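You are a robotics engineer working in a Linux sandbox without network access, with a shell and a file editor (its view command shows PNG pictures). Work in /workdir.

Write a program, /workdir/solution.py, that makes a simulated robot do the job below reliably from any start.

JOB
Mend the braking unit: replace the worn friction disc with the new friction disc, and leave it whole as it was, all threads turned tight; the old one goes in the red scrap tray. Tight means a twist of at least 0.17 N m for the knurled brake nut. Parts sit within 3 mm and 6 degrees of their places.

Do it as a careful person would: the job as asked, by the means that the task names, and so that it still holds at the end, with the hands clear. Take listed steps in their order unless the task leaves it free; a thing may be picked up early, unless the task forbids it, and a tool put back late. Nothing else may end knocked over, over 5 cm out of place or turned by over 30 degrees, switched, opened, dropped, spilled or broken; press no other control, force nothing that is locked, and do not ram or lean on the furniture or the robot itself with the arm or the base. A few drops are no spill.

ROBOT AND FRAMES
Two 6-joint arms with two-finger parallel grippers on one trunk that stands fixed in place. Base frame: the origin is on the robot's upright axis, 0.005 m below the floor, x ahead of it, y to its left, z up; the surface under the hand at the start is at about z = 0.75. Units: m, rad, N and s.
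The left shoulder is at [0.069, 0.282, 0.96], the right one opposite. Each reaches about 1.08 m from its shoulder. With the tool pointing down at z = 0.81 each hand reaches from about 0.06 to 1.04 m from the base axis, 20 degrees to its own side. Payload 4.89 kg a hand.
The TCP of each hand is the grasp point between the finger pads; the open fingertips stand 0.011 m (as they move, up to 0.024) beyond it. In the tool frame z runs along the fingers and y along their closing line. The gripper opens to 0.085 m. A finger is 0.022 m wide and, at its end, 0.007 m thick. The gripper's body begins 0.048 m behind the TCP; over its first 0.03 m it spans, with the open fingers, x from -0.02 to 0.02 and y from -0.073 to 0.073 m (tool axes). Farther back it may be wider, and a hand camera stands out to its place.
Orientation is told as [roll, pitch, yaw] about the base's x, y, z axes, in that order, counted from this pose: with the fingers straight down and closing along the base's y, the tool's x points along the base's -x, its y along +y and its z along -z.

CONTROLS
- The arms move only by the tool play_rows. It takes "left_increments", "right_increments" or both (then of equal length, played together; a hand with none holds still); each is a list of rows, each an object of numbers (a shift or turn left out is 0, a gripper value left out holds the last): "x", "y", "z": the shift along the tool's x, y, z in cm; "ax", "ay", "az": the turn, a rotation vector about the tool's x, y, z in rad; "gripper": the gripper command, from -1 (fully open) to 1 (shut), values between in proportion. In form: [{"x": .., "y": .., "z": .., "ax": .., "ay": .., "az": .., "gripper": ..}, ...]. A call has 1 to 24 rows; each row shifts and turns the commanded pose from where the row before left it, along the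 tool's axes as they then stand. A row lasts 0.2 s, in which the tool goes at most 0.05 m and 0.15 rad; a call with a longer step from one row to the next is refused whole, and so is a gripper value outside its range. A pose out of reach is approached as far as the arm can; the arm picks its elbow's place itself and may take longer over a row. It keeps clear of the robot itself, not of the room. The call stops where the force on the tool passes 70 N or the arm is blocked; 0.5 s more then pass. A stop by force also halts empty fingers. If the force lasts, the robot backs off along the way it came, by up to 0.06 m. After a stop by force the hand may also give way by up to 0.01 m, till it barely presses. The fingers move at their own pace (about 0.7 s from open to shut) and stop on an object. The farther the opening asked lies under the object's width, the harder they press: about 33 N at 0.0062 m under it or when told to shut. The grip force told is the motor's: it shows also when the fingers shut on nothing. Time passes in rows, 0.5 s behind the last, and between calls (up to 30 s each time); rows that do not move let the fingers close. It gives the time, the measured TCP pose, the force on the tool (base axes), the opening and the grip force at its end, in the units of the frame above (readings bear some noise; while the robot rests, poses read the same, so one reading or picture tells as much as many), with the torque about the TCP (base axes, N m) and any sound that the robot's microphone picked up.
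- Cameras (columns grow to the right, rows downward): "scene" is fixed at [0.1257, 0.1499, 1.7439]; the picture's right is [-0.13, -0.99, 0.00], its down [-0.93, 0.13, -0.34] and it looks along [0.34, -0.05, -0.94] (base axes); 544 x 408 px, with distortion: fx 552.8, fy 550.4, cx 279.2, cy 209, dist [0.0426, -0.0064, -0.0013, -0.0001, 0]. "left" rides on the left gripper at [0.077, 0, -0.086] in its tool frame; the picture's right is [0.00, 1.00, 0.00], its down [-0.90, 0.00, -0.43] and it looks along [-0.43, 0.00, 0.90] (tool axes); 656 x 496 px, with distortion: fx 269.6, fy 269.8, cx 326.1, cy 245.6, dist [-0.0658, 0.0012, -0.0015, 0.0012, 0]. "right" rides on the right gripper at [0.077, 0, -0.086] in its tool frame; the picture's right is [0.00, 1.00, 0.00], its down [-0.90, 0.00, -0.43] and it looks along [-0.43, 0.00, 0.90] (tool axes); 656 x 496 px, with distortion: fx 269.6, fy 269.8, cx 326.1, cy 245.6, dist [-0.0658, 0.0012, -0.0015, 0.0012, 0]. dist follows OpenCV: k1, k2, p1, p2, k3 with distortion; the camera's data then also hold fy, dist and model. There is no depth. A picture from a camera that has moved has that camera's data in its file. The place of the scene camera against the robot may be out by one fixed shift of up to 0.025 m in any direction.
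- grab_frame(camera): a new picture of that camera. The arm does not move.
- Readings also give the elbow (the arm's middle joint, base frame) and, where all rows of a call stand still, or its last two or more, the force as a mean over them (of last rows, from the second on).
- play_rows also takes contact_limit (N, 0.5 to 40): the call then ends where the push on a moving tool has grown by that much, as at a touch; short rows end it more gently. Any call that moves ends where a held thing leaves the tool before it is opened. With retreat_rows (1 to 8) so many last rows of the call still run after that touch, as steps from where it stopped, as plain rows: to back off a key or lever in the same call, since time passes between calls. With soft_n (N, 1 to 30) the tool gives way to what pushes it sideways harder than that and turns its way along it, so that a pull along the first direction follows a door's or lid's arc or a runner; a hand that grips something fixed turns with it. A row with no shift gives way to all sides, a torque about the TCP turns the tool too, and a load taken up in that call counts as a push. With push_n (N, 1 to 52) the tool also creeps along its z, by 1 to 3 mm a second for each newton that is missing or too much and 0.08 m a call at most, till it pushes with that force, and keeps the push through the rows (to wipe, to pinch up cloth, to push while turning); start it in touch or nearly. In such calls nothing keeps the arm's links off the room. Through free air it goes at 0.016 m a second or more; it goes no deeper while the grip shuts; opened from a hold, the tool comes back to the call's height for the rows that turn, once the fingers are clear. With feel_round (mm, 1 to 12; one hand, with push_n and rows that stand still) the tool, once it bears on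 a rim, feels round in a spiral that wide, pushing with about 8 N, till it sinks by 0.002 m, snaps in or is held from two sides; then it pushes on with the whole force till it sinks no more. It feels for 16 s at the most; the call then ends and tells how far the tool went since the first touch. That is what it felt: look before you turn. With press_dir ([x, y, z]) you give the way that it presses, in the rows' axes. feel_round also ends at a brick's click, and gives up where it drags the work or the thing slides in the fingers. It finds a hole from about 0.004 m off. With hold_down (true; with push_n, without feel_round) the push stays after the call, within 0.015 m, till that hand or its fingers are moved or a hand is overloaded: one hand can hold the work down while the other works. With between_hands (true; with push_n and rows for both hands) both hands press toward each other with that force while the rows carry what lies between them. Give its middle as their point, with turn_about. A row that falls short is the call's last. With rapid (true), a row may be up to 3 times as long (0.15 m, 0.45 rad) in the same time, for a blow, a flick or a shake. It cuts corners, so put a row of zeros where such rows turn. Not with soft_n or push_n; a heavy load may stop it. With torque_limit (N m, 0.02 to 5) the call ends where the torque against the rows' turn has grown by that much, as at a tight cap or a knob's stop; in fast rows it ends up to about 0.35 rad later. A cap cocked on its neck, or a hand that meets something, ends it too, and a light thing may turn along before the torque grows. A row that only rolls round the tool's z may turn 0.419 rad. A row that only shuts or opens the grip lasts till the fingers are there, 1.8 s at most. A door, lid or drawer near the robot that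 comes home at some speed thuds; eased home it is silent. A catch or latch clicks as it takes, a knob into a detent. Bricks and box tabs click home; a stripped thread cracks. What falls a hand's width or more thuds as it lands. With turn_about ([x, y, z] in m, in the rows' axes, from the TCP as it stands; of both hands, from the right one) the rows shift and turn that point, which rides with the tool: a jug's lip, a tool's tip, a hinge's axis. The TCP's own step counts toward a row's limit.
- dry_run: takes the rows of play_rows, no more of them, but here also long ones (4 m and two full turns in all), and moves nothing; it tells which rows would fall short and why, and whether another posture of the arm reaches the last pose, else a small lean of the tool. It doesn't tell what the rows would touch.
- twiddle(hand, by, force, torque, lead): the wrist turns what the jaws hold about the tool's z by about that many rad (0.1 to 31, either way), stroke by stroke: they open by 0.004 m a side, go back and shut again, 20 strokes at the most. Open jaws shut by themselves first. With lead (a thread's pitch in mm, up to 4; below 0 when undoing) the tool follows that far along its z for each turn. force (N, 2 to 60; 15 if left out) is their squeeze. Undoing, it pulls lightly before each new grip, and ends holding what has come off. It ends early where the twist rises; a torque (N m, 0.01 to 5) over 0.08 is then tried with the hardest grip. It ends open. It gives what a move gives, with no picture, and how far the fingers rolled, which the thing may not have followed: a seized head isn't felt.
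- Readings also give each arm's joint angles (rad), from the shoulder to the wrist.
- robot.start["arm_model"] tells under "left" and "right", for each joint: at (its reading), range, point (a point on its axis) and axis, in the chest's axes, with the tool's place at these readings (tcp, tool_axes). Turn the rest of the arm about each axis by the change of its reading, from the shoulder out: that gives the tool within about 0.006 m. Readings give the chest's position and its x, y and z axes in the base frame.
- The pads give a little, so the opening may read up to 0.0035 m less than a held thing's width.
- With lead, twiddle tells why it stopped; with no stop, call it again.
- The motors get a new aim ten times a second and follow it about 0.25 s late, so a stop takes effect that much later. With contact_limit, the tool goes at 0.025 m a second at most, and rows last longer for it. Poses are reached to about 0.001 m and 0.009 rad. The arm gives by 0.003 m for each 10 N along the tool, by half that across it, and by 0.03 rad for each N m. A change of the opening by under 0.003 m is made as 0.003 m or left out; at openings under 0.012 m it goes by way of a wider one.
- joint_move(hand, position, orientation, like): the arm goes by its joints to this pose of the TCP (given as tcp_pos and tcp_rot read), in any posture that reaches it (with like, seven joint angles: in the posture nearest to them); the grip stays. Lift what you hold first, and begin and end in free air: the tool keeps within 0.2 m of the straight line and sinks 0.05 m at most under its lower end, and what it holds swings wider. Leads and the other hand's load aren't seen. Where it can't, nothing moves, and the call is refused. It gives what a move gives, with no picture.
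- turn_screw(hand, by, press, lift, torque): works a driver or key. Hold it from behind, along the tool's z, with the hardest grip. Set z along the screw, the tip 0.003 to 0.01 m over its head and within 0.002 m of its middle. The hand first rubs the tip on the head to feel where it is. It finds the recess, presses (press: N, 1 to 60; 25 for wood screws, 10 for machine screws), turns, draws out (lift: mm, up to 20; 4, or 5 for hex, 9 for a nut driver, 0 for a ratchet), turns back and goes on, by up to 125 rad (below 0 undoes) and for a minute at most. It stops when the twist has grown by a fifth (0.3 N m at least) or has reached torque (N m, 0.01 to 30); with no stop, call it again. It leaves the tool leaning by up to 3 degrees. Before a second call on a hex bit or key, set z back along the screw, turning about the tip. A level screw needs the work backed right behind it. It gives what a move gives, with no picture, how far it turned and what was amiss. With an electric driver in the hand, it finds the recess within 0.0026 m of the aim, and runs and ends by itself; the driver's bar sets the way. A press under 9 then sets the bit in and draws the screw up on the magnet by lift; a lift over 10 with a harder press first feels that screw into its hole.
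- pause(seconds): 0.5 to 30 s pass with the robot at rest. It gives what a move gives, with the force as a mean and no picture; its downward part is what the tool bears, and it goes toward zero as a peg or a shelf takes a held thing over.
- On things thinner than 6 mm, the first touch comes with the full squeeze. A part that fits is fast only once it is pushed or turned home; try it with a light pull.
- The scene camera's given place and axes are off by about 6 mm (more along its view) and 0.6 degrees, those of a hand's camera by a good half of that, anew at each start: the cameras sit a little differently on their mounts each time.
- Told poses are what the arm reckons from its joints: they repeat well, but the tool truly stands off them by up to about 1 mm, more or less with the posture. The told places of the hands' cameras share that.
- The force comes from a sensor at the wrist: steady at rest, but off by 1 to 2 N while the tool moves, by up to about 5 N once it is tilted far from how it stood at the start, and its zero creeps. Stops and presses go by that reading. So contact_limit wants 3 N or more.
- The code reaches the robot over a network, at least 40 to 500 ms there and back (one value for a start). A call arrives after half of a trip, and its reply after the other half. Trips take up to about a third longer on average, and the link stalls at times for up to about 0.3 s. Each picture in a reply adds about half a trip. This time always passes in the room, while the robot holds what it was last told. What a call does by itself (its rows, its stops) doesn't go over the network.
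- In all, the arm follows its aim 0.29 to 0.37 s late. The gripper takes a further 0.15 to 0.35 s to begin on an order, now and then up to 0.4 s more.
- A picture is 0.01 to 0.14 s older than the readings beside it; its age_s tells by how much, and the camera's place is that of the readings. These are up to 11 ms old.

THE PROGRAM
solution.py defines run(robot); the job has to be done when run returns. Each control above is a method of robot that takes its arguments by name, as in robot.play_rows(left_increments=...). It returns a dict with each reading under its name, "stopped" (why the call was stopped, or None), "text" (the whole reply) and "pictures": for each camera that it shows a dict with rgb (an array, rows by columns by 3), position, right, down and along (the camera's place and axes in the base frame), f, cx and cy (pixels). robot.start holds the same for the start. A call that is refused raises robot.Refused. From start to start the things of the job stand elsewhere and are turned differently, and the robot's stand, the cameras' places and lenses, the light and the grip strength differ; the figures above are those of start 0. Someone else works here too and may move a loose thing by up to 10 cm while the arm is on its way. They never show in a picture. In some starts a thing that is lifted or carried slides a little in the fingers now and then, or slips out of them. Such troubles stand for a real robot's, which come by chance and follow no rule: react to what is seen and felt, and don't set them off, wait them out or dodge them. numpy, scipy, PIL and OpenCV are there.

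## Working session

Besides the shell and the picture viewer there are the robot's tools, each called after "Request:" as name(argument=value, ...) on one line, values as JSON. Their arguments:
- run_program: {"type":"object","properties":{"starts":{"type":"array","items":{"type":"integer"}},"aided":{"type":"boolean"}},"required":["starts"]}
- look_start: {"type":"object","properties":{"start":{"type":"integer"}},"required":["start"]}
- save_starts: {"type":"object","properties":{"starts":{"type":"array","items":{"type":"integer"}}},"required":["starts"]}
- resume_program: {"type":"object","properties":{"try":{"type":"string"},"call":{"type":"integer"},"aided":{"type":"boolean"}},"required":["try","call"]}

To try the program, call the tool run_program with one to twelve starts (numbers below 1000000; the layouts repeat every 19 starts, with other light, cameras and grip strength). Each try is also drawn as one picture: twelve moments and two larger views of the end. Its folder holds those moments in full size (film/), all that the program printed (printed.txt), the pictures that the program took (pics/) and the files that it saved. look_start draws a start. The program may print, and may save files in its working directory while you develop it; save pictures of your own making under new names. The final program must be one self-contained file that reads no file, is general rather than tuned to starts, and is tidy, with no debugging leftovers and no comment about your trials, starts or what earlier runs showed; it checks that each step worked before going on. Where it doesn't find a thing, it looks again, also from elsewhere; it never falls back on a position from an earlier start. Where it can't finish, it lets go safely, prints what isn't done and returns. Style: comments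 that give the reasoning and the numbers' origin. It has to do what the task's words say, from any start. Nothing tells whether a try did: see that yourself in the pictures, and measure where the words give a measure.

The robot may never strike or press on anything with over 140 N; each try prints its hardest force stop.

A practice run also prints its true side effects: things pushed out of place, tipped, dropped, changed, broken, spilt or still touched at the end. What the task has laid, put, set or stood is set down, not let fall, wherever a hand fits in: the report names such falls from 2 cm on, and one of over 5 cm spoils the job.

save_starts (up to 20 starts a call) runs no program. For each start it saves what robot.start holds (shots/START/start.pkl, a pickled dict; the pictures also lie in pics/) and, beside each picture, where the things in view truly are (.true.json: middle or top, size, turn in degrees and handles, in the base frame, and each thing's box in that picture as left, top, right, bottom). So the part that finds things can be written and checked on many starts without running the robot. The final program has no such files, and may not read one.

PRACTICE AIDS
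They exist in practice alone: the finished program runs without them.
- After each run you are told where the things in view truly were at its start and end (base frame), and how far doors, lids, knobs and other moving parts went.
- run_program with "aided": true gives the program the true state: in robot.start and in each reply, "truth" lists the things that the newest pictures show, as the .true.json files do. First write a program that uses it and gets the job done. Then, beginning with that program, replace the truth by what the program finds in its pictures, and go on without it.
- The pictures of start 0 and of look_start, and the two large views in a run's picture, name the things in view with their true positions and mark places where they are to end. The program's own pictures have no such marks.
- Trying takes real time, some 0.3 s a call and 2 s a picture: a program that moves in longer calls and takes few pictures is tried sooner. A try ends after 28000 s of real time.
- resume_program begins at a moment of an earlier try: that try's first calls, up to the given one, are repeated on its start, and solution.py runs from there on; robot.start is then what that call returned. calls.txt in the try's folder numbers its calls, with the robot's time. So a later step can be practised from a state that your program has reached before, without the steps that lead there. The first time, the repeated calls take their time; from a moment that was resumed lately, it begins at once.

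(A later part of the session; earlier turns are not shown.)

View /workdir/runs/028_start169/film.png

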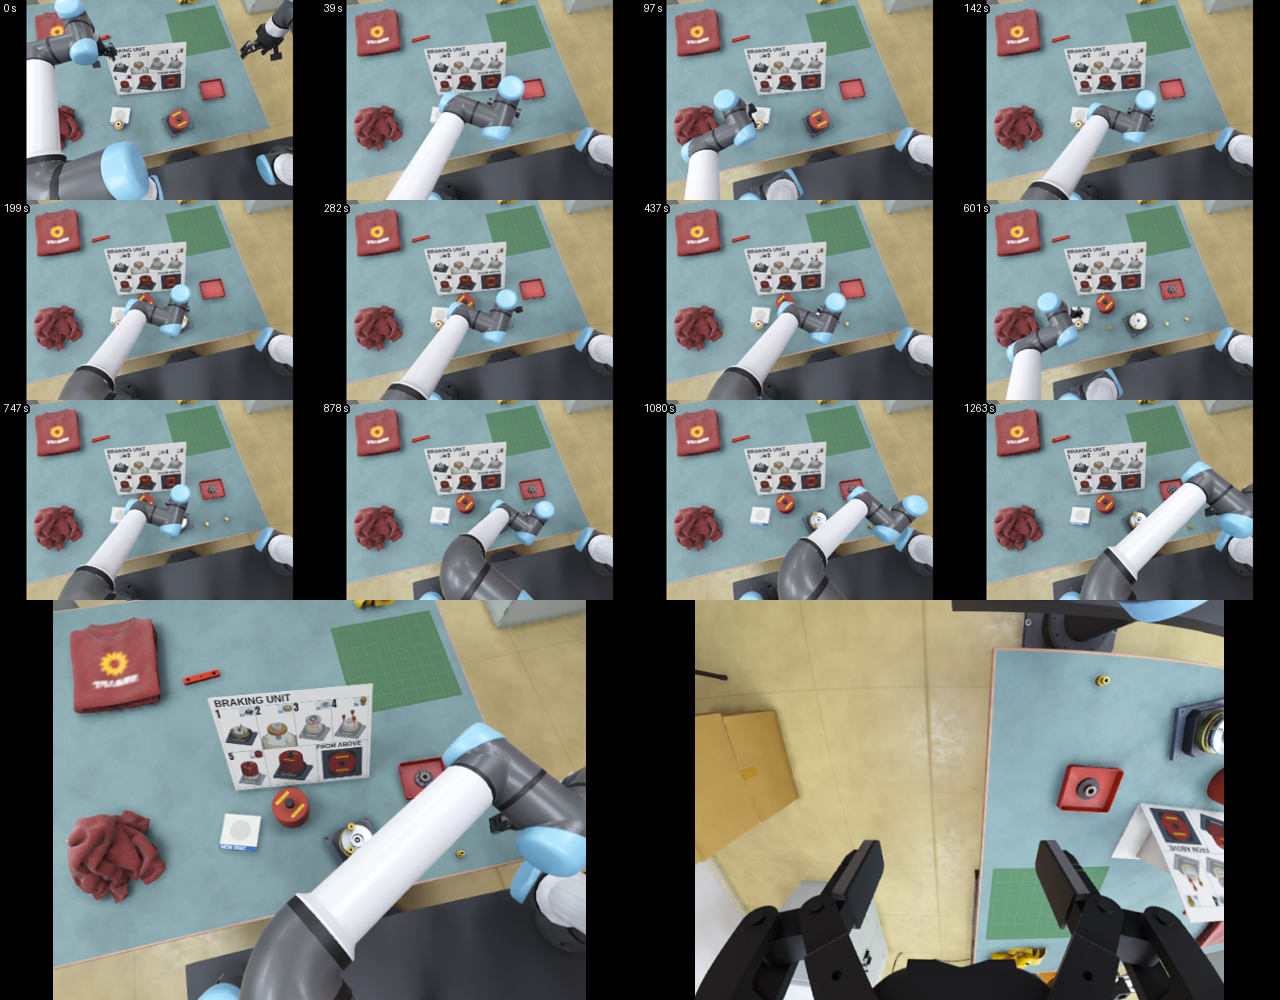

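```bash
cd /workdir && sed -n 440,522p runs/028_start169/calls.txt | cut -c1-260; ls runs/028_start169/pics | tail -40
```

```text
440 1084.6 s play_rows
441 1086.2 s play_rows
442 1090.7 s play_rows
443 1091.1 s grab_frame
444 1094.5 s play_rows
445 1094.8 s grab_frame
446 1099.2 s play_rows
447 1099.6 s grab_frame
448 1102.5 s play_rows
449 1104.1 s play_rows
450 1105.7 s play_rows
451 1110.2 s play_rows
452 1110.6 s grab_frame
453 1114.0 s play_rows
454 1114.3 s grab_frame
455 1118.7 s play_rows
456 1119.0 s grab_frame
457 1122.0 s play_rows
458 1123.6 s play_rows
459 1125.1 s play_rows
460 1129.7 s play_rows
461 1130.1 s grab_frame
462 1133.5 s play_rows
463 1133.8 s grab_frame
464 1138.2 s play_rows
465 1138.5 s grab_frame
466 1141.5 s play_rows
467 1143.1 s play_rows
468 1144.6 s play_rows
469 1149.2 s play_rows
470 1149.5 s grab_frame
471 1152.9 s play_rows
472 1153.3 s grab_frame
473 1157.7 s play_rows
474 1158.0 s grab_frame
475 1161.0 s play_rows
476 1162.5 s play_rows
477 1164.1 s play_rows
478 1168.7 s play_rows
479 1169.0 s grab_frame
480 1172.4 s play_rows
481 1172.8 s grab_frame
482 1177.1 s play_rows
483 1177.5 s grab_frame
484 1180.5 s play_rows
485 1182.2 s play_rows
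486 1184.0 s play_rows
487 1188.5 s play_rows
488 1188.9 s grab_frame
489 1192.3 s play_rows
490 1192.7 s grab_frame
491 1197.0 s play_rows
492 1197.4 s grab_frame
493 1200.3 s play_rows
494 1201.9 s play_rows
495 1203.5 s play_rows
496 1208.0 s play_rows
497 1208.4 s grab_frame
498 1211.8 s play_rows
499 1212.1 s grab_frame
500 1216.5 s play_rows
501 1216.8 s grab_frame
502 1219.8 s play_rows
503 1221.4 s play_rows
504 1222.9 s play_rows
505 1227.5 s play_rows
506 1227.9 s grab_frame
507 1231.2 s play_rows
508 1231.6 s grab_frame
509 1236.0 s play_rows
510 1236.3 s grab_frame
511 1239.3 s play_rows
512 1241.2 s play_rows
513 1242.8 s play_rows
514 1247.4 s play_rows
515 1247.7 s grab_frame
516 1251.1 s play_rows
517 1251.5 s grab_frame
518 1255.8 s play_rows
519 1256.2 s grab_frame
520 1259.2 s play_rows
521 1260.7 s play_rows
522 1262.9 s play_rows
520_left.json
520_left.png
523_left.json
523_left.png
528_left.json
528_left.png
530_left.json
530_left.png
532_left.json
532_left.png
537_left.json
537_left.png
539_left.json
539_left.png
541_left.json
541_left.png
546_left.json
546_left.png
548_left.json
548_left.png
550_left.json
550_left.png
556_left.json
556_left.png
558_left.json
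558_left.png
560_left.json
560_left.png
565_left.json
565_left.png
567_left.json
567_left.png
569_left.json
569_left.png
574_left.json
574_left.png
576_left.json
576_left.png
578_left.json
578_left.png
```

```bash
cd /workdir && cat dev/p0_head.py dev/p3_arm.py
```

```text
"""Mend the braking unit: swap the worn friction disc for the new one.

The leaflet gives the stack, bottom to top: hex shaft and three studs, friction disc, pressure
plate, three knurled nuts, red cover.  The left hand takes it apart from the top, parks the parts
on bare table, sets the worn disc in the scrap tray and builds the stack up again.

Everything is located by fitting the known outlines of the parts to edges in the hand camera's
pictures, afresh before each grasp and each placing, since things may be moved and may slip.
Poses are 4 x 4 matrices.  A part's frame lies in the middle of its foot, with z up its axis.
"""
from collections import namedtuple
from functools import cache, partial
from itertools import chain, product

import cv2
import numpy as np
from scipy.spatial.transform import Rotation

UP = np.array([0.0, 0.0, 1.0])


# ---------------------------------------------------------------------------------------- poses

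def pose(position=(0, 0, 0), turn=(0, 0, 0)):
    """The pose with this position and rotation vector."""
    result = np.eye(4)
    result[:3, :3] = Rotation.from_rotvec(np.array(turn, float)).as_matrix()
    result[:3, 3] = position
    return result


def upright(position, yaw=0.0):
    return pose(position, (0, 0, yaw))


def raised(frame, height):
    return pose((0, 0, height)) @ frame


def apply(frame, points):
    return np.asarray(points, float) @ frame[:3, :3].T + frame[:3, 3]


def relative(frame, other):
    """The pose `other` as seen from `frame`."""
    return np.linalg.solve(frame, other)


def turn_of(frame):
    return Rotation.from_matrix(frame[:3, :3]).as_rotvec()


def tilt_of(frame):
    return float(np.arccos(np.clip(frame[2, 2], -1, 1)))


def yaw_of(frame):
    """The turn about the frame's own z that is left when its tilt is taken out."""
    return float(np.arctan2(frame[1, 0] - frame[0, 1], frame[0, 0] + frame[1, 1]))


def tipping(frame, tilt):
    """The least turn that gives the frame's z this tilt."""
    way = np.arctan2(frame[1, 2], frame[0, 2])
    return (tilt - tilt_of(frame)) * np.array([-np.sin(way), np.cos(way), 0])


def wrap(angle, period=2 * np.pi):
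    return (angle + period / 2) % period - period / 2


def flat_distance(frame, other):
    return float(np.linalg.norm(frame[:2, 3] - other[:2, 3]))


# ---------------------------------------------------------------------------------------- the arm
# A hand's frame is its TCP with the orientation as the robot tells it: with the fingers down its
# z points up, the jaws close along its y, and the camera sits on its -x side.

TO_TOOL = np.array([-1.0, 1.0, -1.0])
FINGER_HALF_WIDTH = 0.011
HOUSING_RADIUS = 0.065  # of the wrist, where it joins the forearm
FULL_GAP = 0.085
SHUT = 0.006            # nothing but the cover's wall is held by less
WRIST_SWING = 2.8       # the last joint's stops are at 3.05 rad
MOST_LEAN = 0.92        # leaning farther toward the shoulder, the wrist's housing nears the table

# Where the left arm would meet the robot itself, as dry_run tells it, with 20 mm or more to spare.
NEAREST = 0.16          # the forearm's end, out from the shoulder's axis
RIGHTMOST = -1.05       # the arm's heading, short of the right upper arm
TRUNK = [(0, 0, 0.02, -1, -0.135, (0.15, 0.56))]    # in the chest's frame

Posture = namedtuple("Posture", "heading radius stretch wrist housing")


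def fingertip(gap):
    """How far the tips stand beyond the TCP: 11 mm open, 24 mm shut, swinging on 57 mm links."""
    return 0.024 - 0.057 + np.sqrt(0.057 ** 2 - (gap / 2 - 0.0055) ** 2)


def thickness(above_tip):
    """A finger is 7 mm thick at its end; from 12 mm above that its linkage spreads outward."""
    return 0.007 + 0.8 * np.maximum(above_tip - 0.012, 0)


@cache
def hand_balls(gap):
    """Balls (x, y, z, radius) that stand for the fingers' edges, the knuckles, palm and camera."""
    finger = np.array([(x * FINGER_HALF_WIDTH, gap / 2 + y, above - fingertip(gap), 0)
                       for above in np.arange(0, 0.037, 0.004) for y in (0, thickness(above))
                       for x in np.linspace(-1, 1, 7)] + [(0, 0.052, 0.055, 0.024)])
    return np.vstack([finger, finger * (1, -1, 1, 1), (0, 0, 0.11, 0.058), (-0.08, 0, 0.095, 0.032)])


def lowest_point(hand, gap):
    balls = hand_balls(gap)
    return np.min(apply(hand, balls[:, :3])[:, 2] - balls[:, 3])


class Mishap(Exception):
    """A step went wrong in a way that a fresh look and another go may put right."""


class Arm:
    """One arm: straight moves to poses, the jaws and the hand's camera."""

    def __init__(self, robot, side):
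        self.robot, self.side = robot, side
        self.load = self.grip = None    # the part that the jaws carry, and its pose in the hand
        self.read(robot.start)
        self.aim = self.hand            # rows count from the commanded pose, so that is kept track of
        self.told_mount = relative(self.hand, View(robot.start["pictures"][side]).camera)
        self.correction = np.eye(4)

        model = robot.start["arm_model"][side]
        point, across = np.array(model["point"]), np.array(model["axis"][1])
        self.chest = pose(robot.start["chest position"])
        self.base = apply(self.chest, point[0])
        self.side_offset = (point[0] - point[6]) @ across
        self.wrist_link = abs((point[6] - point[5]) @ np.array(model["axis"][5]))
        self.hand_length = (point[5] - model["tcp"]) @ self.hand[:3, 2]
        links = np.cross(point[[3, 4]] - point[[1, 3]], across)
        self.span = np.linalg.norm(links, axis=1).sum() - 0.005     # keeps the elbow a little bent

    def read(self, reply):
        def reading(name):
            return reply[f"{self.side}_{name}"]
        self.hand = pose(reading("tcp_pos"), Rotation.from_euler("xyz", reading("tcp_rot")).as_rotvec())
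        self.gap, self.wrist = reading("finger_gap"), reading("joint angles")[-1]
        self.push, self.twist, self.text = reading("ft_force")[2], reading("torque")[2], reply["text"]
        if self.load:
            self.load.frame = self.hand @ self.grip

    def posture(self, hand):
        """For a pose of the hand: the arm's heading, how far the forearm ends from the shoulder's axis
        and from the shoulder, the last joint's angle, and points along the wrist's housing."""
        wrist = apply(hand, (0, 0, self.hand_length)) - self.base
        heading = np.arctan2(wrist[1], wrist[0]) + np.arcsin(
            np.clip(self.side_offset / np.hypot(*wrist[:2]), -1, 1))
        across = np.array([-np.sin(heading), np.cos(heading), 0])
        outward = np.cross(across, hand[:3, 2])
        outward /= np.linalg.norm(outward) + 1e-12
        fifth = wrist - self.wrist_link * outward
        fourth = fifth + self.side_offset * across
        return Posture(heading, fourth[0] * across[1] - fourth[1] * across[0], np.linalg.norm(fourth),
                       np.arctan2(-outward @ hand[:3, 1], outward @ hand[:3, 0]),
                       self.base + np.linspace(fifth, fourth + 0.05 * across, 4))

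    def reaches(self, hand):
        """Whether the arm can take a pose.  It leans far only toward its shoulder, over known table."""
        heading, radius, stretch, wrist, _ = self.posture(hand)
        ahead, aside, up = relative(upright((0, 0, 0), heading), hand)[:3, 2]
        return (heading > RIGHTMOST and radius > NEAREST and stretch < self.span and abs(wrist) < 3.0
                and up > np.cos(MOST_LEAN) and max(ahead, abs(aside)) < 0.38)

    def facing(self, position, wrist=0.0):
        """The hand at a position, fingers down, with the last joint at this angle."""
        return upright(position, self.posture(upright(position)).heading + wrist)

    def within_reach(self, hand):
        """The pose itself, or a near one at its height that the arm reaches."""
        for _ in range(6):
            heading, radius, stretch, *_ = self.posture(hand)
            lack = max(NEAREST - radius, 0) - max(stretch - self.span, 0)
            hand = pose((lack * np.cos(heading), lack * np.sin(heading), 0)) @ hand
        return upright(self.base, max(RIGHTMOST - heading, 0)) @ pose(-self.base) @ hand

    def row_to(self, target):
        """The row that takes the aim to a pose, rounded as the robot does so as not to drift."""
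        step = relative(self.aim, target)
        shift, turn = np.round(step[:3, 3], 4), np.round(turn_of(step), 3)
        self.aim = self.aim @ pose(shift, turn)
        values = np.r_[shift * TO_TOOL * 100, turn * TO_TOOL]
        return dict(zip(("x", "y", "z", "ax", "ay", "az"), values.tolist()))

    def lose_load(self):
        part, self.load = self.load, None
        part.lost = True
        raise Mishap(f"{part.name} has slipped out of the fingers")

    def play(self, rows, **options):
        """Play rows; True if they ended early at the touch or the twist that was asked for."""
        for first in range(0, len(rows), 24):
            reply = self.robot.play_rows(**{f"{self.side}_increments": rows[first:first + 24]}, **options)
            before = self.gap
            self.read(reply)
            stopped = "the arm falls short of its aim" if "out of reach" in self.text else reply["stopped"]
            if stopped:
                self.aim = self.hand
            if self.load and (self.gap < SHUT < before or "left the tool" in self.text):
                self.lose_load()
            if stopped:
                if "asked" not in stopped:
                    raise Mishap(stopped)
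                return True
        return False

    def move(self, target, step=0.04, settle=False):
        """Go straight to a pose, easing in and out, turning the way the last joint allows."""
        start = self.aim
        before, after = self.posture(start), self.posture(target)
        swing = after.wrist - self.wrist + wrap(after.heading - before.heading)
        swing += wrap(yaw_of(target) - yaw_of(start) - swing)
        tilt, new_tilt = (-tipping(frame, 0) for frame in (start, target))
        shift = target[:3, 3] - start[:3, 3]
        need = max(np.linalg.norm(shift) / step, np.linalg.norm([swing, *(new_tilt - tilt)]) / 0.12)
        paces = np.ones(1) if need < 0.3 else np.r_[0.35, np.ones(int(need + 0.3)), 0.35]
        rows = [self.row_to(pose(start[:3, 3] + s * shift, tilt + s * (new_tilt - tilt))
                            @ upright((0, 0, 0), yaw_of(start) + s * swing))
                for s in np.cumsum(paces) / paces.sum()]
        self.play(rows + [{"x": 0.0}] * (2 if settle else 0))
        # At rest in free air the hand is where it is told to be, give or take the joints' friction.
        error = relative(self.aim, self.hand)
        if settle and (np.linalg.norm(error[:3, 3]) > 0.0007 or np.linalg.norm(turn_of(error)) > 0.006):
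            self.aim = self.hand

    def feel(self, shift, force, fine=0.003):
        """Shift the hand till it meets a force; True if it did.  The last stretch goes slowly."""
        start, length = self.aim, np.linalg.norm(shift)
        way, coarse = shift / length, max(length - fine, 0)
        marks = np.r_[np.linspace(0, coarse, int(np.ceil(coarse / 0.008)) + 1)[1:],
                      np.linspace(coarse, length, int(np.ceil((length - coarse) / 0.0015)) + 1)[1:]]
        touched = self.play([self.row_to(pose(way * s) @ start) for s in marks], contact_limit=force)
        if touched:
            self.aim = pose(way * ((self.hand[:3, 3] - start[:3, 3]) @ way)) @ start
        return touched

    def roll_rows(self, angle, rise=0.0, step=0.4):
        """Rows that turn the hand about its own axis; counter-clockwise from above is positive."""
        start, count = self.aim, max(1, int(np.ceil(abs(angle) / step - 0.03)))
        return [self.row_to(start @ upright((0, 0, rise * s), angle * s))
                for s in np.arange(1, count + 1) / count]

    @staticmethod
    def jaw_rows(gap):
        return [{"gripper": float(np.clip(1 - 2 * gap / FULL_GAP, -1, 1))}]

    def jaws(self, gap):
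        self.load = None
        if abs(self.gap - gap) > 0.003:
            self.play(self.jaw_rows(gap))

    def look(self):
        view = View(self.robot.grab_frame(camera=self.side)["pictures"][self.side])
        view.hand, view.gap = view.camera @ np.linalg.inv(self.told_mount), self.gap
        view.camera = view.camera @ self.correction
        if self.load:
            view.load = self.load.kind.shape, view.hand @ self.grip
        return view
```

```bash
cd /workdir && cat dev/p4_find.py
```

```text
# ---------------------------------------------------------------------------------------- finding

SURVEY_HEIGHT = 0.32    # the fingertips clear the leaflet, which stands 0.265 m high
LOOKING_GAP = 0.07      # the camera sees a whole part between the fingers


class Part:
    """A loose thing, its seat in the unit's frame, and where it was last seen or put."""

    def __init__(self, name, kind, seat=None):
        self.name, self.kind, self.seat = name, kind, seat
        self.frame = None
        self.handled = self.lost = False


class Finder:
    """Keeps track of the unit and the parts, and takes the hand about without meeting them."""

    def __init__(self, robot):
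        self.robot, self.arm = robot, Arm(robot, "left")
        self.table = 0.75           # as told, till the cover has been touched
        self.unit = self.leaflet = None
        self.cover = Part("the cover", COVER, (0, 0, COVER_SEAT))
        self.plate = Part("the pressure plate", PLATE, (0, 0, PLATE_SEAT))
        self.worn = Part("the worn disc", WORN_DISC, (0, 0, DISC_SEAT))
        self.new = Part("the new disc", NEW_DISC, (0, 0, DISC_SEAT))
        self.nuts = [Part(f"nut {number}", NUT, (*stud, NUT_SEAT)) for number, stud in enumerate(STUDS, 1)]
        self.tray = Part("the scrap tray", TRAY)
        self.parts = [self.cover, self.plate, self.worn, self.new, self.tray, *self.nuts]
        self.fitted = {self.cover, self.plate, self.worn, *self.nuts}
        self.close_views = []       # of the part that was located last
        self.overviews = []         # of the table round the unit

    def seat(self, part):
        return self.unit @ pose(part.seat)

    def others(self, part):
        return [other for other in self.parts if other is not part and other.frame is not None]

    def travel_height(self, hand=np.eye(4)):
        """The TCP's height at which a hand so turned, and its load, pass 15 mm over all parts."""
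        arm, lowest = self.arm, lowest_point(hand, 0)
        tops = [part.kind.extent(part.frame)[1] for part in self.others(arm.load)]
        if arm.load:
            lowest = min(lowest, arm.load.kind.extent(hand @ arm.grip)[0])
        return max([self.table + NUT_SEAT + NUT.height, *tops]) + 0.015 + hand[2, 3] - lowest

    def leaflet_gaps(self, points):
        return np.full(len(points), np.inf) if self.leaflet is None else LEAFLET.gaps(points, self.leaflet)

    def past_leaflet(self, start, end, height):
        """The least height, from this one up, at which the way between two poses clears the leaflet."""
        arm, balls = self.arm, [(0.095, 0.13)]      # this takes in the camera, however it is turned
        if arm.load:
            balls.append((apply(arm.grip, arm.load.kind.middle)[2], arm.load.kind.radius + 0.035))
        way = np.linspace(start[:3, 3], end[:3, 3], 20) * (1, 1, 0)
        while any(self.leaflet_gaps(way + (height + z) * UP).min() < radius for z, radius in balls):
            height += 0.01
        return height

    def at_height(self, hand, height):
        return self.arm.within_reach(raised(hand, height - hand[2, 3]))

    def travel(self, target):
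        """Go up, across and down to a pose, and come to rest there.  A load is carried low."""
        arm = self.arm
        step = 0.03 if arm.load else 0.045
        if flat_distance(arm.aim, target) > 0.02 or np.linalg.norm(turn_of(relative(arm.aim, target))) > 0.4:
            ends = arm.aim, target
            height = max(max(self.travel_height(end), 0 if arm.load else end[2, 3]) for end in ends)
            height = self.past_leaflet(*ends, height)
            for end in ends:
                if abs(end[2, 3] - height) > 0.002:
                    arm.move(self.at_height(end, height), step)
        arm.move(target, step, settle=True)

    def look_from(self, position, wrist=0.0):
        hand = self.arm.within_reach(self.arm.facing(position, wrist))
        self.travel(self.at_height(hand, self.past_leaflet(hand, hand, hand[2, 3])))
        return self.arm.look()

    def gaps(self, points, part):
        """How far points lie from the table, the leaflet, the trunk, the unit and all parts but this one."""
        return np.min([points[:, 2] - self.table, self.leaflet_gaps(points),
                       distances(points, TRUNK, self.arm.chest), distances(points, UNIT_SOLIDS, self.unit),
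                       *[other.kind.gaps(points, other.frame) for other in self.others(part) if not other.lost]], 0)

    def clearance(self, hand, gap, part):
        """The room round the hand and the wrist's housing."""
        balls, housing = hand_balls(gap), self.arm.posture(hand).housing
        gaps = self.gaps(np.vstack([apply(hand, balls[:, :3]), housing]), part)
        return float(np.min(gaps - np.r_[balls[:, 3], [HOUSING_RADIUS] * len(housing)]))

    # ---- the unit

    def find_cover(self):
        """Find the closed unit roughly: in the first pictures, else from other places."""
        def views():
            if self.cover.frame is None:
                yield from map(View, self.robot.start["pictures"].values())
            else:
                yield self.look_from((*self.cover.frame[:2, 3], self.table + SURVEY_HEIGHT))
            for post in ((0.6, 0.1), (0.45, 0.5), (0.8, 0.35), (0.4, 0.05), (0.75, -0.1)):
                yield self.look_from((*post, self.table + SURVEY_HEIGHT))
                yield View(self.robot.grab_frame(camera="scene")["pictures"]["scene"])

        for view in views():
            for frame in self.covers_in(view, (0.6, 0.1), 0.6):
                return frame
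        raise Mishap("the braking unit is not to be seen")

    def covers_in(self, view, centre, half):
        """The covers that stand level; those printed on the sloping leaflet do not."""
        zone = (*centre, self.table + COVER_SEAT), half, (0,)
        return [upright(frame[:3, 3], yaw_of(frame)) for frame in detect(COVER, [view], [zone])
                if tilt_of(frame) < 0.15]

    def calibrate(self):
        """Find the unit, the table's height and the true place of the hand's camera.

        The camera's told place is some 4 mm out.  Seen from all round the cover must stay put,
        which fixes all of that but the height; a touch on the cover's knob gives the height.
        """
        arm, cover, top = self.arm, self.cover, Shape(COVER_TOP, COVER.shape.solids)
        arm.jaws(FULL_GAP)
        cover.frame = self.find_cover()
        view = self.look_from((*cover.frame[:2, 3], self.table + SURVEY_HEIGHT))
        for cover.frame in self.covers_in(view, cover.frame[:2, 3], 0.3):
            break
        else:
            raise Mishap("the unit is not where it seemed to be")
        knob = apply(cover.frame, COVER.height * UP)
        left = arm.facing(knob)[:3, 1]
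        views = [self.look_from(knob + height * UP + aside * left, wrist) for height, aside, wrist in
                 ((0.12, 0.06, -1.9), (0.045, 0, -1.9), (0.045, 0, 0), (0.045, 0, 1.9), (0.12, -0.06, 1.9))]
        frame, nudge = fit_with_camera(top, cover.frame, views, [0.02, 0.02, 0.02, 0, 0, 0.2],
                                       [0.004] * 3 + [0.006] * 3, reaches=(16, 16, 12, 8, 5, 3, 2, 1.5, 1.5))
        for view in views:
            view.camera = view.camera @ nudge
        if min(match(top, frame, [view]) for view in views) < 0.7:
            raise Mishap("the pictures of the cover do not agree")
        arm.correction, cover.frame = arm.correction @ nudge, frame

        self.touch_knob()
        error = self.height_over_knob()
        if not arm.feel(-0.006 * UP, 4, fine=0.006):
            raise Mishap("the fingers stopped short of the cover's knob")
        arm.move(raised(arm.aim, 0.016))
        arm.correction = relative(arm.told_mount, raised(arm.told_mount @ arm.correction, error))
        cover.frame = raised(frame, error)
        self.unit = raised(cover.frame, -COVER_SEAT)
        self.table = self.unit[2, 3]

    def find_leaflet(self):
        """Find the one tall thing that stands near the work, so as to keep off it."""
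        over_unit = self.arm.facing((*self.unit[:2, 3], self.table + SURVEY_HEIGHT))
        for aside in (0, -0.15, 0.15):
            views = [self.look_from(apply(over_unit, (0, aside, 0)), wrist) for wrist in (-1.9, 0, 1.9)]
            self.leaflet = detect_leaflet(views, self.unit[:3, 3])
            if self.leaflet is not None:
                return
        print("no leaflet is in sight")

    def height_over_knob(self):
        return self.arm.hand[2, 3] - fingertip(0) - self.cover.frame[2, 3] - COVER.height

    def touch_knob(self):
        """Set the shut fingertips on the cover's knob, feeling from 20 mm over it to 20 mm under."""
        view = self.look_from(apply(self.cover.frame, (COVER.height + fingertip(0) + 0.02) * UP))
        if match(COVER.shape, self.cover.frame, [view], reach=3.0) < SEEN:
            raise Mishap("the unit has been moved")
        self.arm.jaws(0)
        if not self.arm.feel(-0.04 * UP, 4, fine=0.04):
            raise Mishap("the cover's knob was not felt where it was seen")

    def unit_kind(self):
        return unit_kind(self.worn in self.fitted or self.new in self.fitted, self.plate in self.fitted,
                         [number for number, nut in enumerate(self.nuts) if nut in self.fitted])

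    def sight_unit(self, view):
        """Bring the unit's pose up to date from a picture; it is not bolted to the table."""
        kind, height = (COVER, COVER_SEAT) if self.cover in self.fitted else (self.unit_kind(), 0)
        guess = raised(self.unit, height)
        frame = fit(kind.shape, guess, [view], [0.003, 0.003, 0, 0, 0, 0.02], reaches=(5, 3, 2, 1.5))
        if match(kind.shape, frame, [view]) < SEEN:
            found = detect(kind, [view], [(guess[:3, 3], 0.25, (0,))], yaw_of(guess), loose=False)
            if not found:
                return False
            frame = found[0]
        self.unit = raised(frame, -height)
        for part in self.fitted:
            part.frame = self.seat(part)
        return True

    def look_at_unit(self, wrist, rise=0.0):
        return self.look_from((*self.unit[:2, 3], self.travel_height() + rise), wrist)

    def locate_unit(self, wrist=0.0):
        """Look at the unit from straight over it, with the wrist at about this angle, and give that view."""
        self.arm.jaws(LOOKING_GAP)
        for rise, turn in ((0, 0), (0, 0), (0.1, 0), (0, 0.7), (0.15, -0.7), (0, -0.7), (0, 0)):
            before, view = self.unit, self.look_at_unit(wrist + turn, rise)
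            if self.sight_unit(view) and rise == 0 and flat_distance(before, self.unit) < 0.015:
                return view
        # A part that has slipped, or has not gone into its seat, may lie on the unit and hide it.
        if any(part.lost or flat_distance(part.frame, self.unit) < 0.1
               for part in self.others(None) if part not in self.fitted):
            return view
        raise Mishap("the unit is not to be seen")

    def is_seated(self, part, view):
        """Whether a picture shows a part in its seat, by a good margin on 3 mm and 6 degrees."""
        seat, shape = self.seat(part), part.kind.shape
        frame = fit(shape, seat, [view], [0.003, 0.003, 0, 0, 0, 0.1], reaches=(5, 3, 2, 1.5))
        error = relative(seat, frame)
        return (match(shape, frame, [view]) > SEEN and np.linalg.norm(error[:3, 3]) < 0.0022
                and abs(yaw_of(error)) < np.radians(4.5))

    def nut_rise(self, nut):
        """How high over its seat a nut is seen on its stud, or None if it is not there.

        From nearly straight above, its height hardly shows.  So the camera is swung to the unit's
        other side, 40 degrees off the nut's axis, from where a pixel is about a millimetre of rise.
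        """
        x, y = relative(self.arm.facing(self.unit[:3, 3]), self.seat(nut))[:2, 3]
        view = self.locate_unit(np.clip(np.arctan2(y, x), 0.7 - WRIST_SWING, WRIST_SWING - 0.7))
        frames = [raised(self.seat(nut), rise) for rise in np.arange(-0.001, 0.009, 0.0005)]
        frame = max(frames, key=lambda frame: match(NUT.shape, frame, [view], reach=1.5))
        frame = fit(NUT.shape, frame, [view], [0, 0, 0.002, 0, 0, 0], reaches=(2, 1.5))
        seen = match(NUT.shape, frame, [view], reach=2.0) > 0.65    # a bare stud has round outlines too
        return frame[2, 3] - self.seat(nut)[2, 3] if seen else None

    # ---- loose parts

    def search(self, part, views, around, half):
        """The poses at which views show a part about a place, save where its twins stand.

        A part that has been handled may have fallen, to the table or on the unit, and tumbled.
        """
        zones = [((*around[:2, 3], self.table), half, (0,))]
        if part.handled:
            zones += [(self.unit[:3, 3], 0.11, np.arange(0.008, 0.11, 0.012))]
        twins = [other.frame for other in self.others(part) if other.kind is part.kind]
        yaw = 0.0 if part.frame is None else yaw_of(part.frame)
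        return [frame for frame in detect(part.kind, views, zones, yaw, tumbled=part.handled)
                if part.kind.extent(frame)[0] > self.table - 0.006
                and all(np.linalg.norm(apply(frame - twin, part.kind.middle)) > 0.015 for twin in twins)]

    def survey(self, part):
        """Guesses at where a part is, from pairs of high pictures all round the unit.

        The search for the tray begins on the right hand's side, any other on the left hand's.
        """
        height = self.table + SURVEY_HEIGHT
        over_unit, side = self.arm.facing((*self.unit[:2, 3], height)), -1 if part is self.tray else 1
        posts = [] if part.frame is None else [(*part.frame[:2, 3], height)]
        posts += [apply(over_unit, (ahead, side * aside, 0)) for ahead, aside in
                  ((0.03, 0.28), (0.03, -0.28), (-0.15, 0), (-0.1, 0.5), (0.22, 0.2), (0.22, -0.2), (-0.1, -0.5))]
        for post, wrist in product(posts, (0, 1.3)):
            centre = self.arm.within_reach(self.arm.facing(post))
            views = [self.look_from(apply(centre, (0, aside, 0)), wrist) for aside in (-0.06, 0.06)]
            yield from self.search(part, views, centre, 0.45)

    def inspect(self, part, guess):
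        """Look for a part at and round a guess, from three sides; True if it was found.

        Turning the wrist swings the camera by 0.15 m, which gives heights to a millimetre.
        """
        for _ in range(3):
            over = *apply(guess, part.kind.middle)[:2], self.travel_height()
            side = np.copysign(1.5, self.arm.wrist)
            views = self.close_views = [self.look_from(over, wrist) for wrist in (side, 0, -side)]
            frame = refine(part.kind, guess, views, loose=True)
            seen = is_seen(part.kind, frame, views)
            # Unless it plainly stands as it was left, some other pose may explain the pictures better.
            if (not seen or match(part.kind.shape, frame, views) < 0.7 or max(tilt_of(guess), tilt_of(frame)) > 0.15
                    or np.linalg.norm(apply(frame - guess, part.kind.middle)) > 0.008):
                frame = next(iter(self.search(part, views, guess, 0.2)), frame if seen else None)
            if frame is None:
                return False
            part.frame = frame
            if flat_distance(frame, guess) < 0.04 and over[2] < self.travel_height() + 0.02:
                return True
            guess = frame
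        return False

    def locate(self, part):
        """Find a loose part: where it was last, else round there, else all about the unit."""
        self.arm.jaws(LOOKING_GAP)
        guesses = chain([] if part.frame is None else [part.frame], self.survey(part))
        if not any(self.inspect(part, guess) for guess in guesses):
            raise Mishap(f"{part.name} is not to be seen")
        part.lost = False
        if self.cover not in (part, *self.fitted):  # it is tall enough to be in the hand's way
            self.follow(self.cover, self.close_views)
        for nut in self.nuts:                       # a part that fell may have knocked a nut away
            if nut not in (part, *self.fitted) and flat_distance(nut.frame, part.frame) < 0.07:
                nut.lost = match(NUT.shape, nut.frame, self.close_views) < SEEN

    def follow(self, part, views):
        """Keep up with a part that stands on the table, should it have been moved by up to 0.1 m."""
        if match(part.kind.shape, part.frame, views, reach=3.0) < SEEN:
            zone = (*part.frame[:2, 3], self.table), 0.25, (0,)
            found = detect(part.kind, views, [zone], yaw_of(part.frame), loose=False)
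            part.frame = next((frame for frame in found if flat_distance(frame, part.frame) < 0.12), part.frame)

    # ---- room on the table

    def look_for_room(self, part):
        """Look over the table, from more places if need be, till a few spots are known for a part."""
        over_unit = self.arm.facing((*self.unit[:2, 3], self.table + SURVEY_HEIGHT))
        self.overviews = []
        for post in ((-0.06, 0), (-0.1, -0.15), (-0.1, 0.15), (-0.28, 0)):
            self.overviews.append(self.look_from(apply(over_unit, (*post, 0))))
            # A part that has to be turned over needs more choice, as the hand will lean far.
            if len(self.free_spots(part)) > (40 if tilt_of(part.frame) > 0.5 else 4):
                return

    def free_spots(self, part, spare=0.025):
        """Places on bare table near the unit, with so much room and reach to spare; the best first."""
        step = 0.004
        grid = level_grid(self.unit[:3, 3], self.table, 0.55, step)

        def away_from(place):
            return np.linalg.norm(grid[..., :2] - place[:2], axis=2)

        def depth(region):
            return cv2.distanceTransform(np.uint8(region), cv2.DIST_L2, 5) * step

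        from_unit = away_from(self.unit[:3, 3])
        known, in_sight = bare_table(self.overviews, grid, (from_unit > 0.1) & (from_unit < 0.17))
        known |= from_unit < 0.105
        # The table is convex, so it ends where the hull of its bare part does.
        patches = cv2.connectedComponents(np.uint8(known))[1]
        known = patches == patches[from_unit < 0.1][0]
        hull = cv2.convexHull(cv2.findNonZero(np.uint8(known)))
        inland = depth(cv2.fillConvexPoly(np.uint8(~in_sight), hull, 1))

        allowed = (from_unit > 0.14 + spare) & (np.abs(away_from(self.arm.base) - 0.61) < 0.3 - spare)
        allowed &= self.leaflet_gaps(grid.reshape(-1, 3) + 0.13 * UP).reshape(allowed.shape) > 0.1 + spare
        # The way there counts most, then the way back to the unit; round parts are kept far from the edge.
        cost = 0.7 * away_from(part.frame[:3, 3]) + 0.3 * from_unit - 0.8 * np.minimum(inland, 0.4)
        if part is self.cover:      # the hand has to fit between it and the unit, should a part fall there
            cost -= 4 * np.minimum(from_unit, 0.22)
        for other in self.others(part):
            if other not in self.fitted:
                apart = away_from(apply(other.frame, other.kind.middle))
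                allowed &= apart > other.kind.radius + part.kind.radius + 0.015 + spare
                known |= apart < other.kind.radius + 0.02
                if self.cover in (part, other):     # the camera hangs low enough to meet the cover
                    cost -= 6 * np.minimum(apart, 0.14)
        room = depth(known & (from_unit < 0.54))
        allowed &= room > max(part.kind.radius, 0.025) + spare
        cost = np.where(allowed, cost - 3 * np.minimum(room, 0.11), np.inf)     # the camera stands out 0.11 m
        spots = []
        while np.isfinite(cost.min()):
            spots.append(grid[np.unravel_index(cost.argmin(), cost.shape)])
            cost[away_from(spots[-1]) < 0.03] = np.inf
        return spots
```

```bash
cd /workdir && cat dev/p5_handle.py
```

```text
# --------------------------------------------------------------------------------------- handling

OPENING = 0.014     # the open jaws pass a part by 7 mm a side
TURNS = np.radians(np.arange(0, 360, 15))

# Where a pad may bear on a part: from the pad's middle line, and from the fingertip.  The pad's
# corners serve a leaning hand, whose lowest edge has to stay off the part's shoulder.
PAD_PLACES = [(0, 0.01), (0, 0.007), (0, 0.0035),
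              *[(side * x, z) for x, z in ((0.0055, 0.0055), (0.004, 0.0025), (0.007, 0.003), (0.0085, 0.002))
                for side in (-1, 1)]]

Choice = namedtuple("Choice", "grasp width merit")     # the grasp is the hand's pose in the part's frame

# The plate's rim is too thin to stand on; let go at a tilt under 84 degrees, it settles on its foot.
PLATE_TIPS = 1.4


def leans(rest):
    """Angles between fingers and a part's axis at which it can be set down so tilted, the easiest first."""
    angles = sorted(np.linspace(0, np.pi, 49), key=lambda angle: abs(angle - rest))
    return [angle for angle in angles if abs(angle - rest) < MOST_LEAN]


def resting(kind, grip, rest):
    """The least leaning pose of the hand that rests its load on the origin, so tilted."""
    lean = pose(turn=tipping(grip, rest))
    return pose(-np.r_[apply(lean @ grip, kind.middle)[:2], kind.extent(lean @ grip)[0]]) @ lean


@cache
def grasps(kind, grip, lean, rest):
    """The hand's poses in a part's frame for a grip and a lean, each with its pad's depth.

    The fingers keep off the part's other faces and, when it is set down so tilted, off the table.
    """
    if grip.slope and not np.isclose(lean, LIES):   # end to end, a lean is the same as a turn
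        return []
    # A flat pad meets a hollow wall with its edges first, so that is tried with the jaws wider.
    fingers, found = hand_balls(grip.width + (0.01 if grip.offset else 0.005)), []
    for (x, z), side in product(PAD_PLACES, (-1, 1) if lean else (1,)):
        grasp = (pose((0, grip.offset, grip.height), (grip.slope, 0, 0)) @ pose(turn=(0, side * lean, 0))
                 @ pose((-x, 0, fingertip(grip.width) - z)))
        at_rest = resting(kind, np.linalg.inv(grasp), tilt_of(grasp) if rest is None else rest)
        if (np.min(kind.gaps(apply(grasp, fingers[:, :3]), np.eye(4)) - fingers[:, 3]) > 0.0018
                and tilt_of(at_rest) < MOST_LEAN and lowest_point(at_rest, grip.width) > 0.001):
            found.append((grasp, z - abs(x) / 2))
    return found


class Handler(Finder):
    """Takes parts up, sets them down and lowers them into their seats.

    A fallen part is righted a quarter turn at a time: a hand that leans by 45 degrees takes it,
    spins it by half a turn, and sets it down.
    """

    def __init__(self, robot):
        super().__init__(robot)
        self.blocked = []           # the last grasps that met something unseen

    def rests(self, part):
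        """The tilts at which to set a part down, the best first; None is just as it is held.

        Scrap may as well lie on its face.
        """
        return STANDS, {self.plate: PLATE_TIPS, self.worn: HEADSTAND}.get(part, LIES), None

    def was_blocked(self, hand):
        return any(flat_distance(hand, other) < 0.02 and abs(hand[:3, 1] @ other[:3, 1]) > 0.85
                   for other in self.blocked)

    def clutter_beside(self, part):
        """Gives a function of a grasp: the share of the fingertips that is over neither part nor table."""
        if part in self.fitted or not part.handled:
            return lambda choice: 0.0
        step, middle = 0.001, apply(part.frame, part.kind.middle)
        grid = level_grid(middle, self.table, 0.12, step)
        own = np.linalg.norm(grid[..., :2] - middle[:2], axis=2) < part.kind.radius + 0.004
        free = own | bare_table(self.close_views, grid, ~own)[0]

        def share(choice):
            balls = hand_balls(choice.width + OPENING)
            tips = apply(part.frame @ choice.grasp, balls[balls[:, 2] < balls[0, 2] + 0.01, :3])
            columns, rows = np.round((tips - grid[0, 0])[:, :2] / step).astype(int).T
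            return 1 - free[rows, columns].mean()
        return share

    def clear_of(self, hand, top):
        """A hand's pose drawn back along its fingers till they are 10 mm or more over this height."""
        return self.arm.within_reach(hand @ pose(max(top + 0.036 - hand[2, 3], 0.02) / hand[2, 2] * UP))

    def room_at(self, hand, gap, part, frame, lift=0.03):
        """The room for a hand at a part and on its way there; none where the arm falls short."""
        if hand[2, 2] < np.cos(MOST_LEAN) or not (self.arm.reaches(hand) and self.arm.reaches(raised(hand, lift))):
            return -np.inf
        return min(self.clearance(place, gap, part)
                   for place in (hand, self.clear_of(hand, part.kind.extent(frame)[1])))

    def grasp_choices(self, part, frames, lift, rests):
        """Lists of grasps that work with a part in all these poses, the least leaning first."""
        level = np.arctan2(frames[0][2, 1], frames[0][2, 0] + 1e-3)     # the jaws close level at this turn
        turns = [upright((0, 0, 0), level + turn) for turn in TURNS]
        for rest, grip in product(rests, part.kind.grips):
            for lean in leans(tilt_of(frames[0]) if rest is None else rest):
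                choices = []
                for (grasp, depth), turn in product(grasps(part.kind, grip, lean, rest), turns):
                    hands = [frame @ turn @ grasp for frame in frames]
                    room = min(self.room_at(hand, grip.width + OPENING, part, frame, lift)
                               for hand, frame in zip(hands, frames))
                    if room > 0.0015 and not self.was_blocked(hands[0]):
                        effort = max(abs(self.arm.posture(hand).wrist) + 3 * tilt_of(hand) for hand in hands)
                        merit = min(room, 0.01) + 1.5 * depth - 0.002 * effort
                        choices.append(Choice(turn @ grasp, grip.width, merit))
                if choices:
                    yield choices

    def plan_grasp(self, part, lift, goal=None):
        """The best grasp with which the arm can lift a part, and set it on a goal."""
        frames = [part.frame] if goal is None or tilt_of(part.frame) > 0.3 else [part.frame, goal]
        clutter, bests = self.clutter_beside(part), []
        for choices in self.grasp_choices(part, frames, max(lift, 0.03), self.rests(part)):
            bests.append(max(choices, key=lambda choice: choice.merit - 0.06 * clutter(choice)))
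            if clutter(bests[-1]) < 0.15:
                break
        if not bests:
            self.blocked = []
            raise Mishap(f"the fingers cannot get at {part.name}")
        return min(bests, key=lambda choice: round(clutter(choice), 1))

    def confirm(self, part, view):
        """Make sure, from just over it, that a part is still there; unless its neighbours hide it."""
        shape, middle = part.kind.shape, apply(part.frame, part.kind.middle)
        if self.gaps(np.linspace(view.camera[:3, 3], middle, 20)[:16], part).min() < 0.01:
            return
        frame = fit(shape, part.frame, [*self.close_views, view], [0.002, 0.002, 0.001, 0, 0, 0],
                    reaches=(5, 3, 2, 1.5))
        if match(shape, frame, [view], reach=2.5) < 0.45:
            raise Mishap(f"{part.name} has been moved")
        part.frame = frame

    def pick(self, part, lift, goal=None):
        """Take a part from where it was just seen, and lift it."""
        arm = self.arm
        grasp, width, _ = self.plan_grasp(part, lift, goal)
        arm.jaws(width + OPENING)
        self.travel(self.clear_of(part.frame @ grasp, part.kind.extent(part.frame)[1]))
        if part not in self.fitted:
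            self.confirm(part, arm.look())
        hand = part.frame @ grasp
        if arm.feel(hand[:3, 3] - arm.aim[:3, 3], 8) and arm.hand[2, 3] > hand[2, 3] + 0.003:
            self.blocked = [*self.blocked[-1:], hand]
            raise Mishap(f"the fingers met something beside {part.name}")

        arm.jaws(0)
        part.handled = True
        if abs(arm.gap - width) > 0.003:
            arm.jaws(width + OPENING)
            raise Mishap(f"the jaws missed {part.name}")
        # The jaws centre the part along their line; in the other ways it stays where it was.
        arm.load, arm.grip = part, pose(relative(arm.hand, hand)[:3, 3] * (1, 0, 1)) @ np.linalg.inv(grasp)
        self.fitted.discard(part)
        # The cover is a push fit; the unit's weight of some 40 N holds against that pull.
        if arm.feel(lift * UP, 36 if part is self.cover else 20):
            arm.jaws(width + OPENING)
            raise Mishap(f"{part.name} catches on something")

    def check_grip(self, view):
        """Measure how the load sits in the jaws; True if it has slid since it was last seen."""
        arm, shape = self.arm, self.arm.load.kind.shape
        spin = 0.03 if arm.load.kind.period else 0
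        pinched = apply(np.linalg.inv(arm.grip), (0.006 - fingertip(arm.gap)) * UP)
        fit_held = partial(fit, shape, views=[view], axes=view.hand[:3, :3], held=True)

        def merit(frame):   # a tilted rim fits two poses, but the pinched spot is still between the pads
            return match(shape, frame, [view], held=True) - 8 * abs(apply(relative(view.hand, frame), pinched)[0])

        firm = fit_held(view.hand @ arm.grip, freedom=[0.002, 0.001, 0, 0, 0, spin], reaches=(4, 3, 2, 1.5))
        # It may be anywhere down the pads, and may have swung about the jaws' line.  So much
        # freedom always fits a little better, and has to win by a margin.
        loose = max((fit_held(view.hand @ raised(arm.grip, -slide), freedom=[0.005, 0.0005, 0.003, 0.01, swing, spin])
                     for slide, swing in product(np.arange(0, 0.021, 0.004), (0.01, 0.2))), key=merit)
        slid = merit(loose) > merit(firm) + 0.18
        frame = loose if slid else firm
        if match(shape, frame, [view], held=True, reach=1.5) > SEEN:
            arm.grip = relative(view.hand, frame)
        elif arm.gap < SHUT:
            arm.lose_load()
        return slid

    def hand_for(self, frame):
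        """The hand's pose that gives its load this pose."""
        return frame @ np.linalg.inv(self.arm.grip)

    def let_go(self):
        arm, part = self.arm, self.arm.load
        arm.jaws(arm.gap + OPENING)
        arm.move(self.clear_of(arm.aim, part.kind.extent(part.frame)[1]), 0.02, settle=True)

    def placing(self, spots):
        """The hand's pose that sets its load down on the first of some spots that will do.

        The load is stood up if the grasp allows it.  Else it is laid with its top toward the
        shoulder, as far as that goes, and where the next grasp can take it further.
        """
        arm, part = self.arm, self.arm.load
        rests = self.rests(part)
        for (rest, next_rests), spot in product(((STANDS, ()), (rests[1], rests[:1]), (rests[1], rests[1:2]),
                                                 (None, rests[:2]), (None, ())), spots):
            at_rest = resting(part.kind, arm.grip, tilt_of(arm.grip) if rest is None else rest)
            hands = [hand for hand in (arm.facing(spot, yaw) @ at_rest for yaw in TURNS)
                     if self.room_at(hand, arm.gap + OPENING, part, hand @ arm.grip) > -0.001]
            if hands and rest not in (LIES, None):
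                return min(hands, key=lambda hand: abs(arm.posture(hand).wrist))
            if hands:
                # A little off the arm's heading, as the last joint stops short of half a turn.
                hand = min(hands, key=lambda hand: (hand @ arm.grip)[:3, 2] @ arm.facing(spot, 0.26)[:3, 0])
                if not next_rests or any(self.grasp_choices(part, [hand @ arm.grip], 0.03, next_rests)):
                    return hand
        raise Mishap(f"there is no room to set {part.name} down")

    def set_down(self, spots):
        """Lower the load on to one of some spots till it bears there, and let go."""
        arm = self.arm
        hand = self.placing(spots)
        self.travel(raised(hand, 0.03))
        if self.check_grip(arm.look()):
            hand = self.placing(spots)
            self.travel(raised(hand, 0.03))
        for force in (4, 6):        # a first stop in mid-air may be the force reading's noise
            touched = arm.feel((hand[2, 3] - 0.012 - arm.aim[2, 3]) * UP, force, fine=0.02)
            if arm.hand[2, 3] < hand[2, 3] + 0.003:
                break
        # A wide part that hangs askew touches early, with its rim.
        if not touched or arm.hand[2, 3] > hand[2, 3] + max(0.012, 0.45 * arm.load.kind.radius):
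            raise Mishap(f"the place for {arm.load.name} is not clear")
        self.let_go()

    def park(self):
        """Set the load down on a free spot; if none is known, look over the table for one."""
        part = self.arm.load
        if not self.overviews:
            self.look_for_room(part)
        try:
            self.set_down(self.free_spots(part) + self.free_spots(part, spare=0.01))
        except Mishap:
            self.overviews = []
            raise

    def holds_squarely(self):
        """Whether the load is held by its top.  The wrist spins a nut, which has to lie on its axis."""
        arm, grip = self.arm, self.arm.load.kind.grips[0]
        lean, offset = (0.02, 0.0015) if arm.load.kind is NUT else (0.25, 0.01)
        return (tilt_of(arm.grip) < lean and abs(apply(arm.grip, grip.height * UP)[0]) < offset
                and abs(arm.gap - grip.width) < 0.003)

    def fetch(self, part, lift, goal=None):
        """Take up a loose part squarely by its top, standing it up or bringing it nearer first."""
        for _ in range(7):
            self.locate(part)
            if tilt_of(part.frame) > 0.5 or not self.arm.reaches(self.arm.facing(part.frame[:3, 3])):
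                self.look_for_room(part)
            self.pick(part, lift, goal)
            if self.holds_squarely():
                return
            self.park()
        raise Mishap(f"{part.name} cannot be gripped squarely")

    def lower_on(self, part, rest, clear, turn):
        """Lower the load over its seat, till its foot stands `rest` over that.

        `clear` is the height from which it is aimed, just over what it has to slip on to, and
        `turn` its turn against the seat.
        """
        arm = self.arm

        def target(height, nudge=0.0):
            return self.hand_for(raised(self.seat(part), height) @ upright((0, 0, 0), turn + nudge))

        # The pointed studs and shaft guide a part from 2 mm off, but hardly turn it.
        for nudge in (0, 0, 0.05, -0.05, 0.1, -0.1) if part is self.new else (0, 0, 0):
            self.travel(self.at_height(target(clear), self.travel_height(target(clear))))
            view = arm.look()
            if self.check_grip(view) and not (self.holds_squarely() and arm.reaches(target(clear))):
                raise Mishap(f"{part.name} has slid in the fingers")
            self.sight_unit(view)
            self.travel(target(clear, nudge))
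            for force in (5, 9):
                arm.feel((target(rest)[2, 3] - 0.004 - arm.aim[2, 3]) * UP, force, fine=0.03)
                excess = arm.hand[2, 3] - target(rest)[2, 3]
                if -0.003 < excess < 0.002:
                    return
                if excess < 0:
                    break
            arm.move(raised(arm.aim, clear - rest - excess), 0.01)
        raise Mishap(f"{part.name} does not go on")
```

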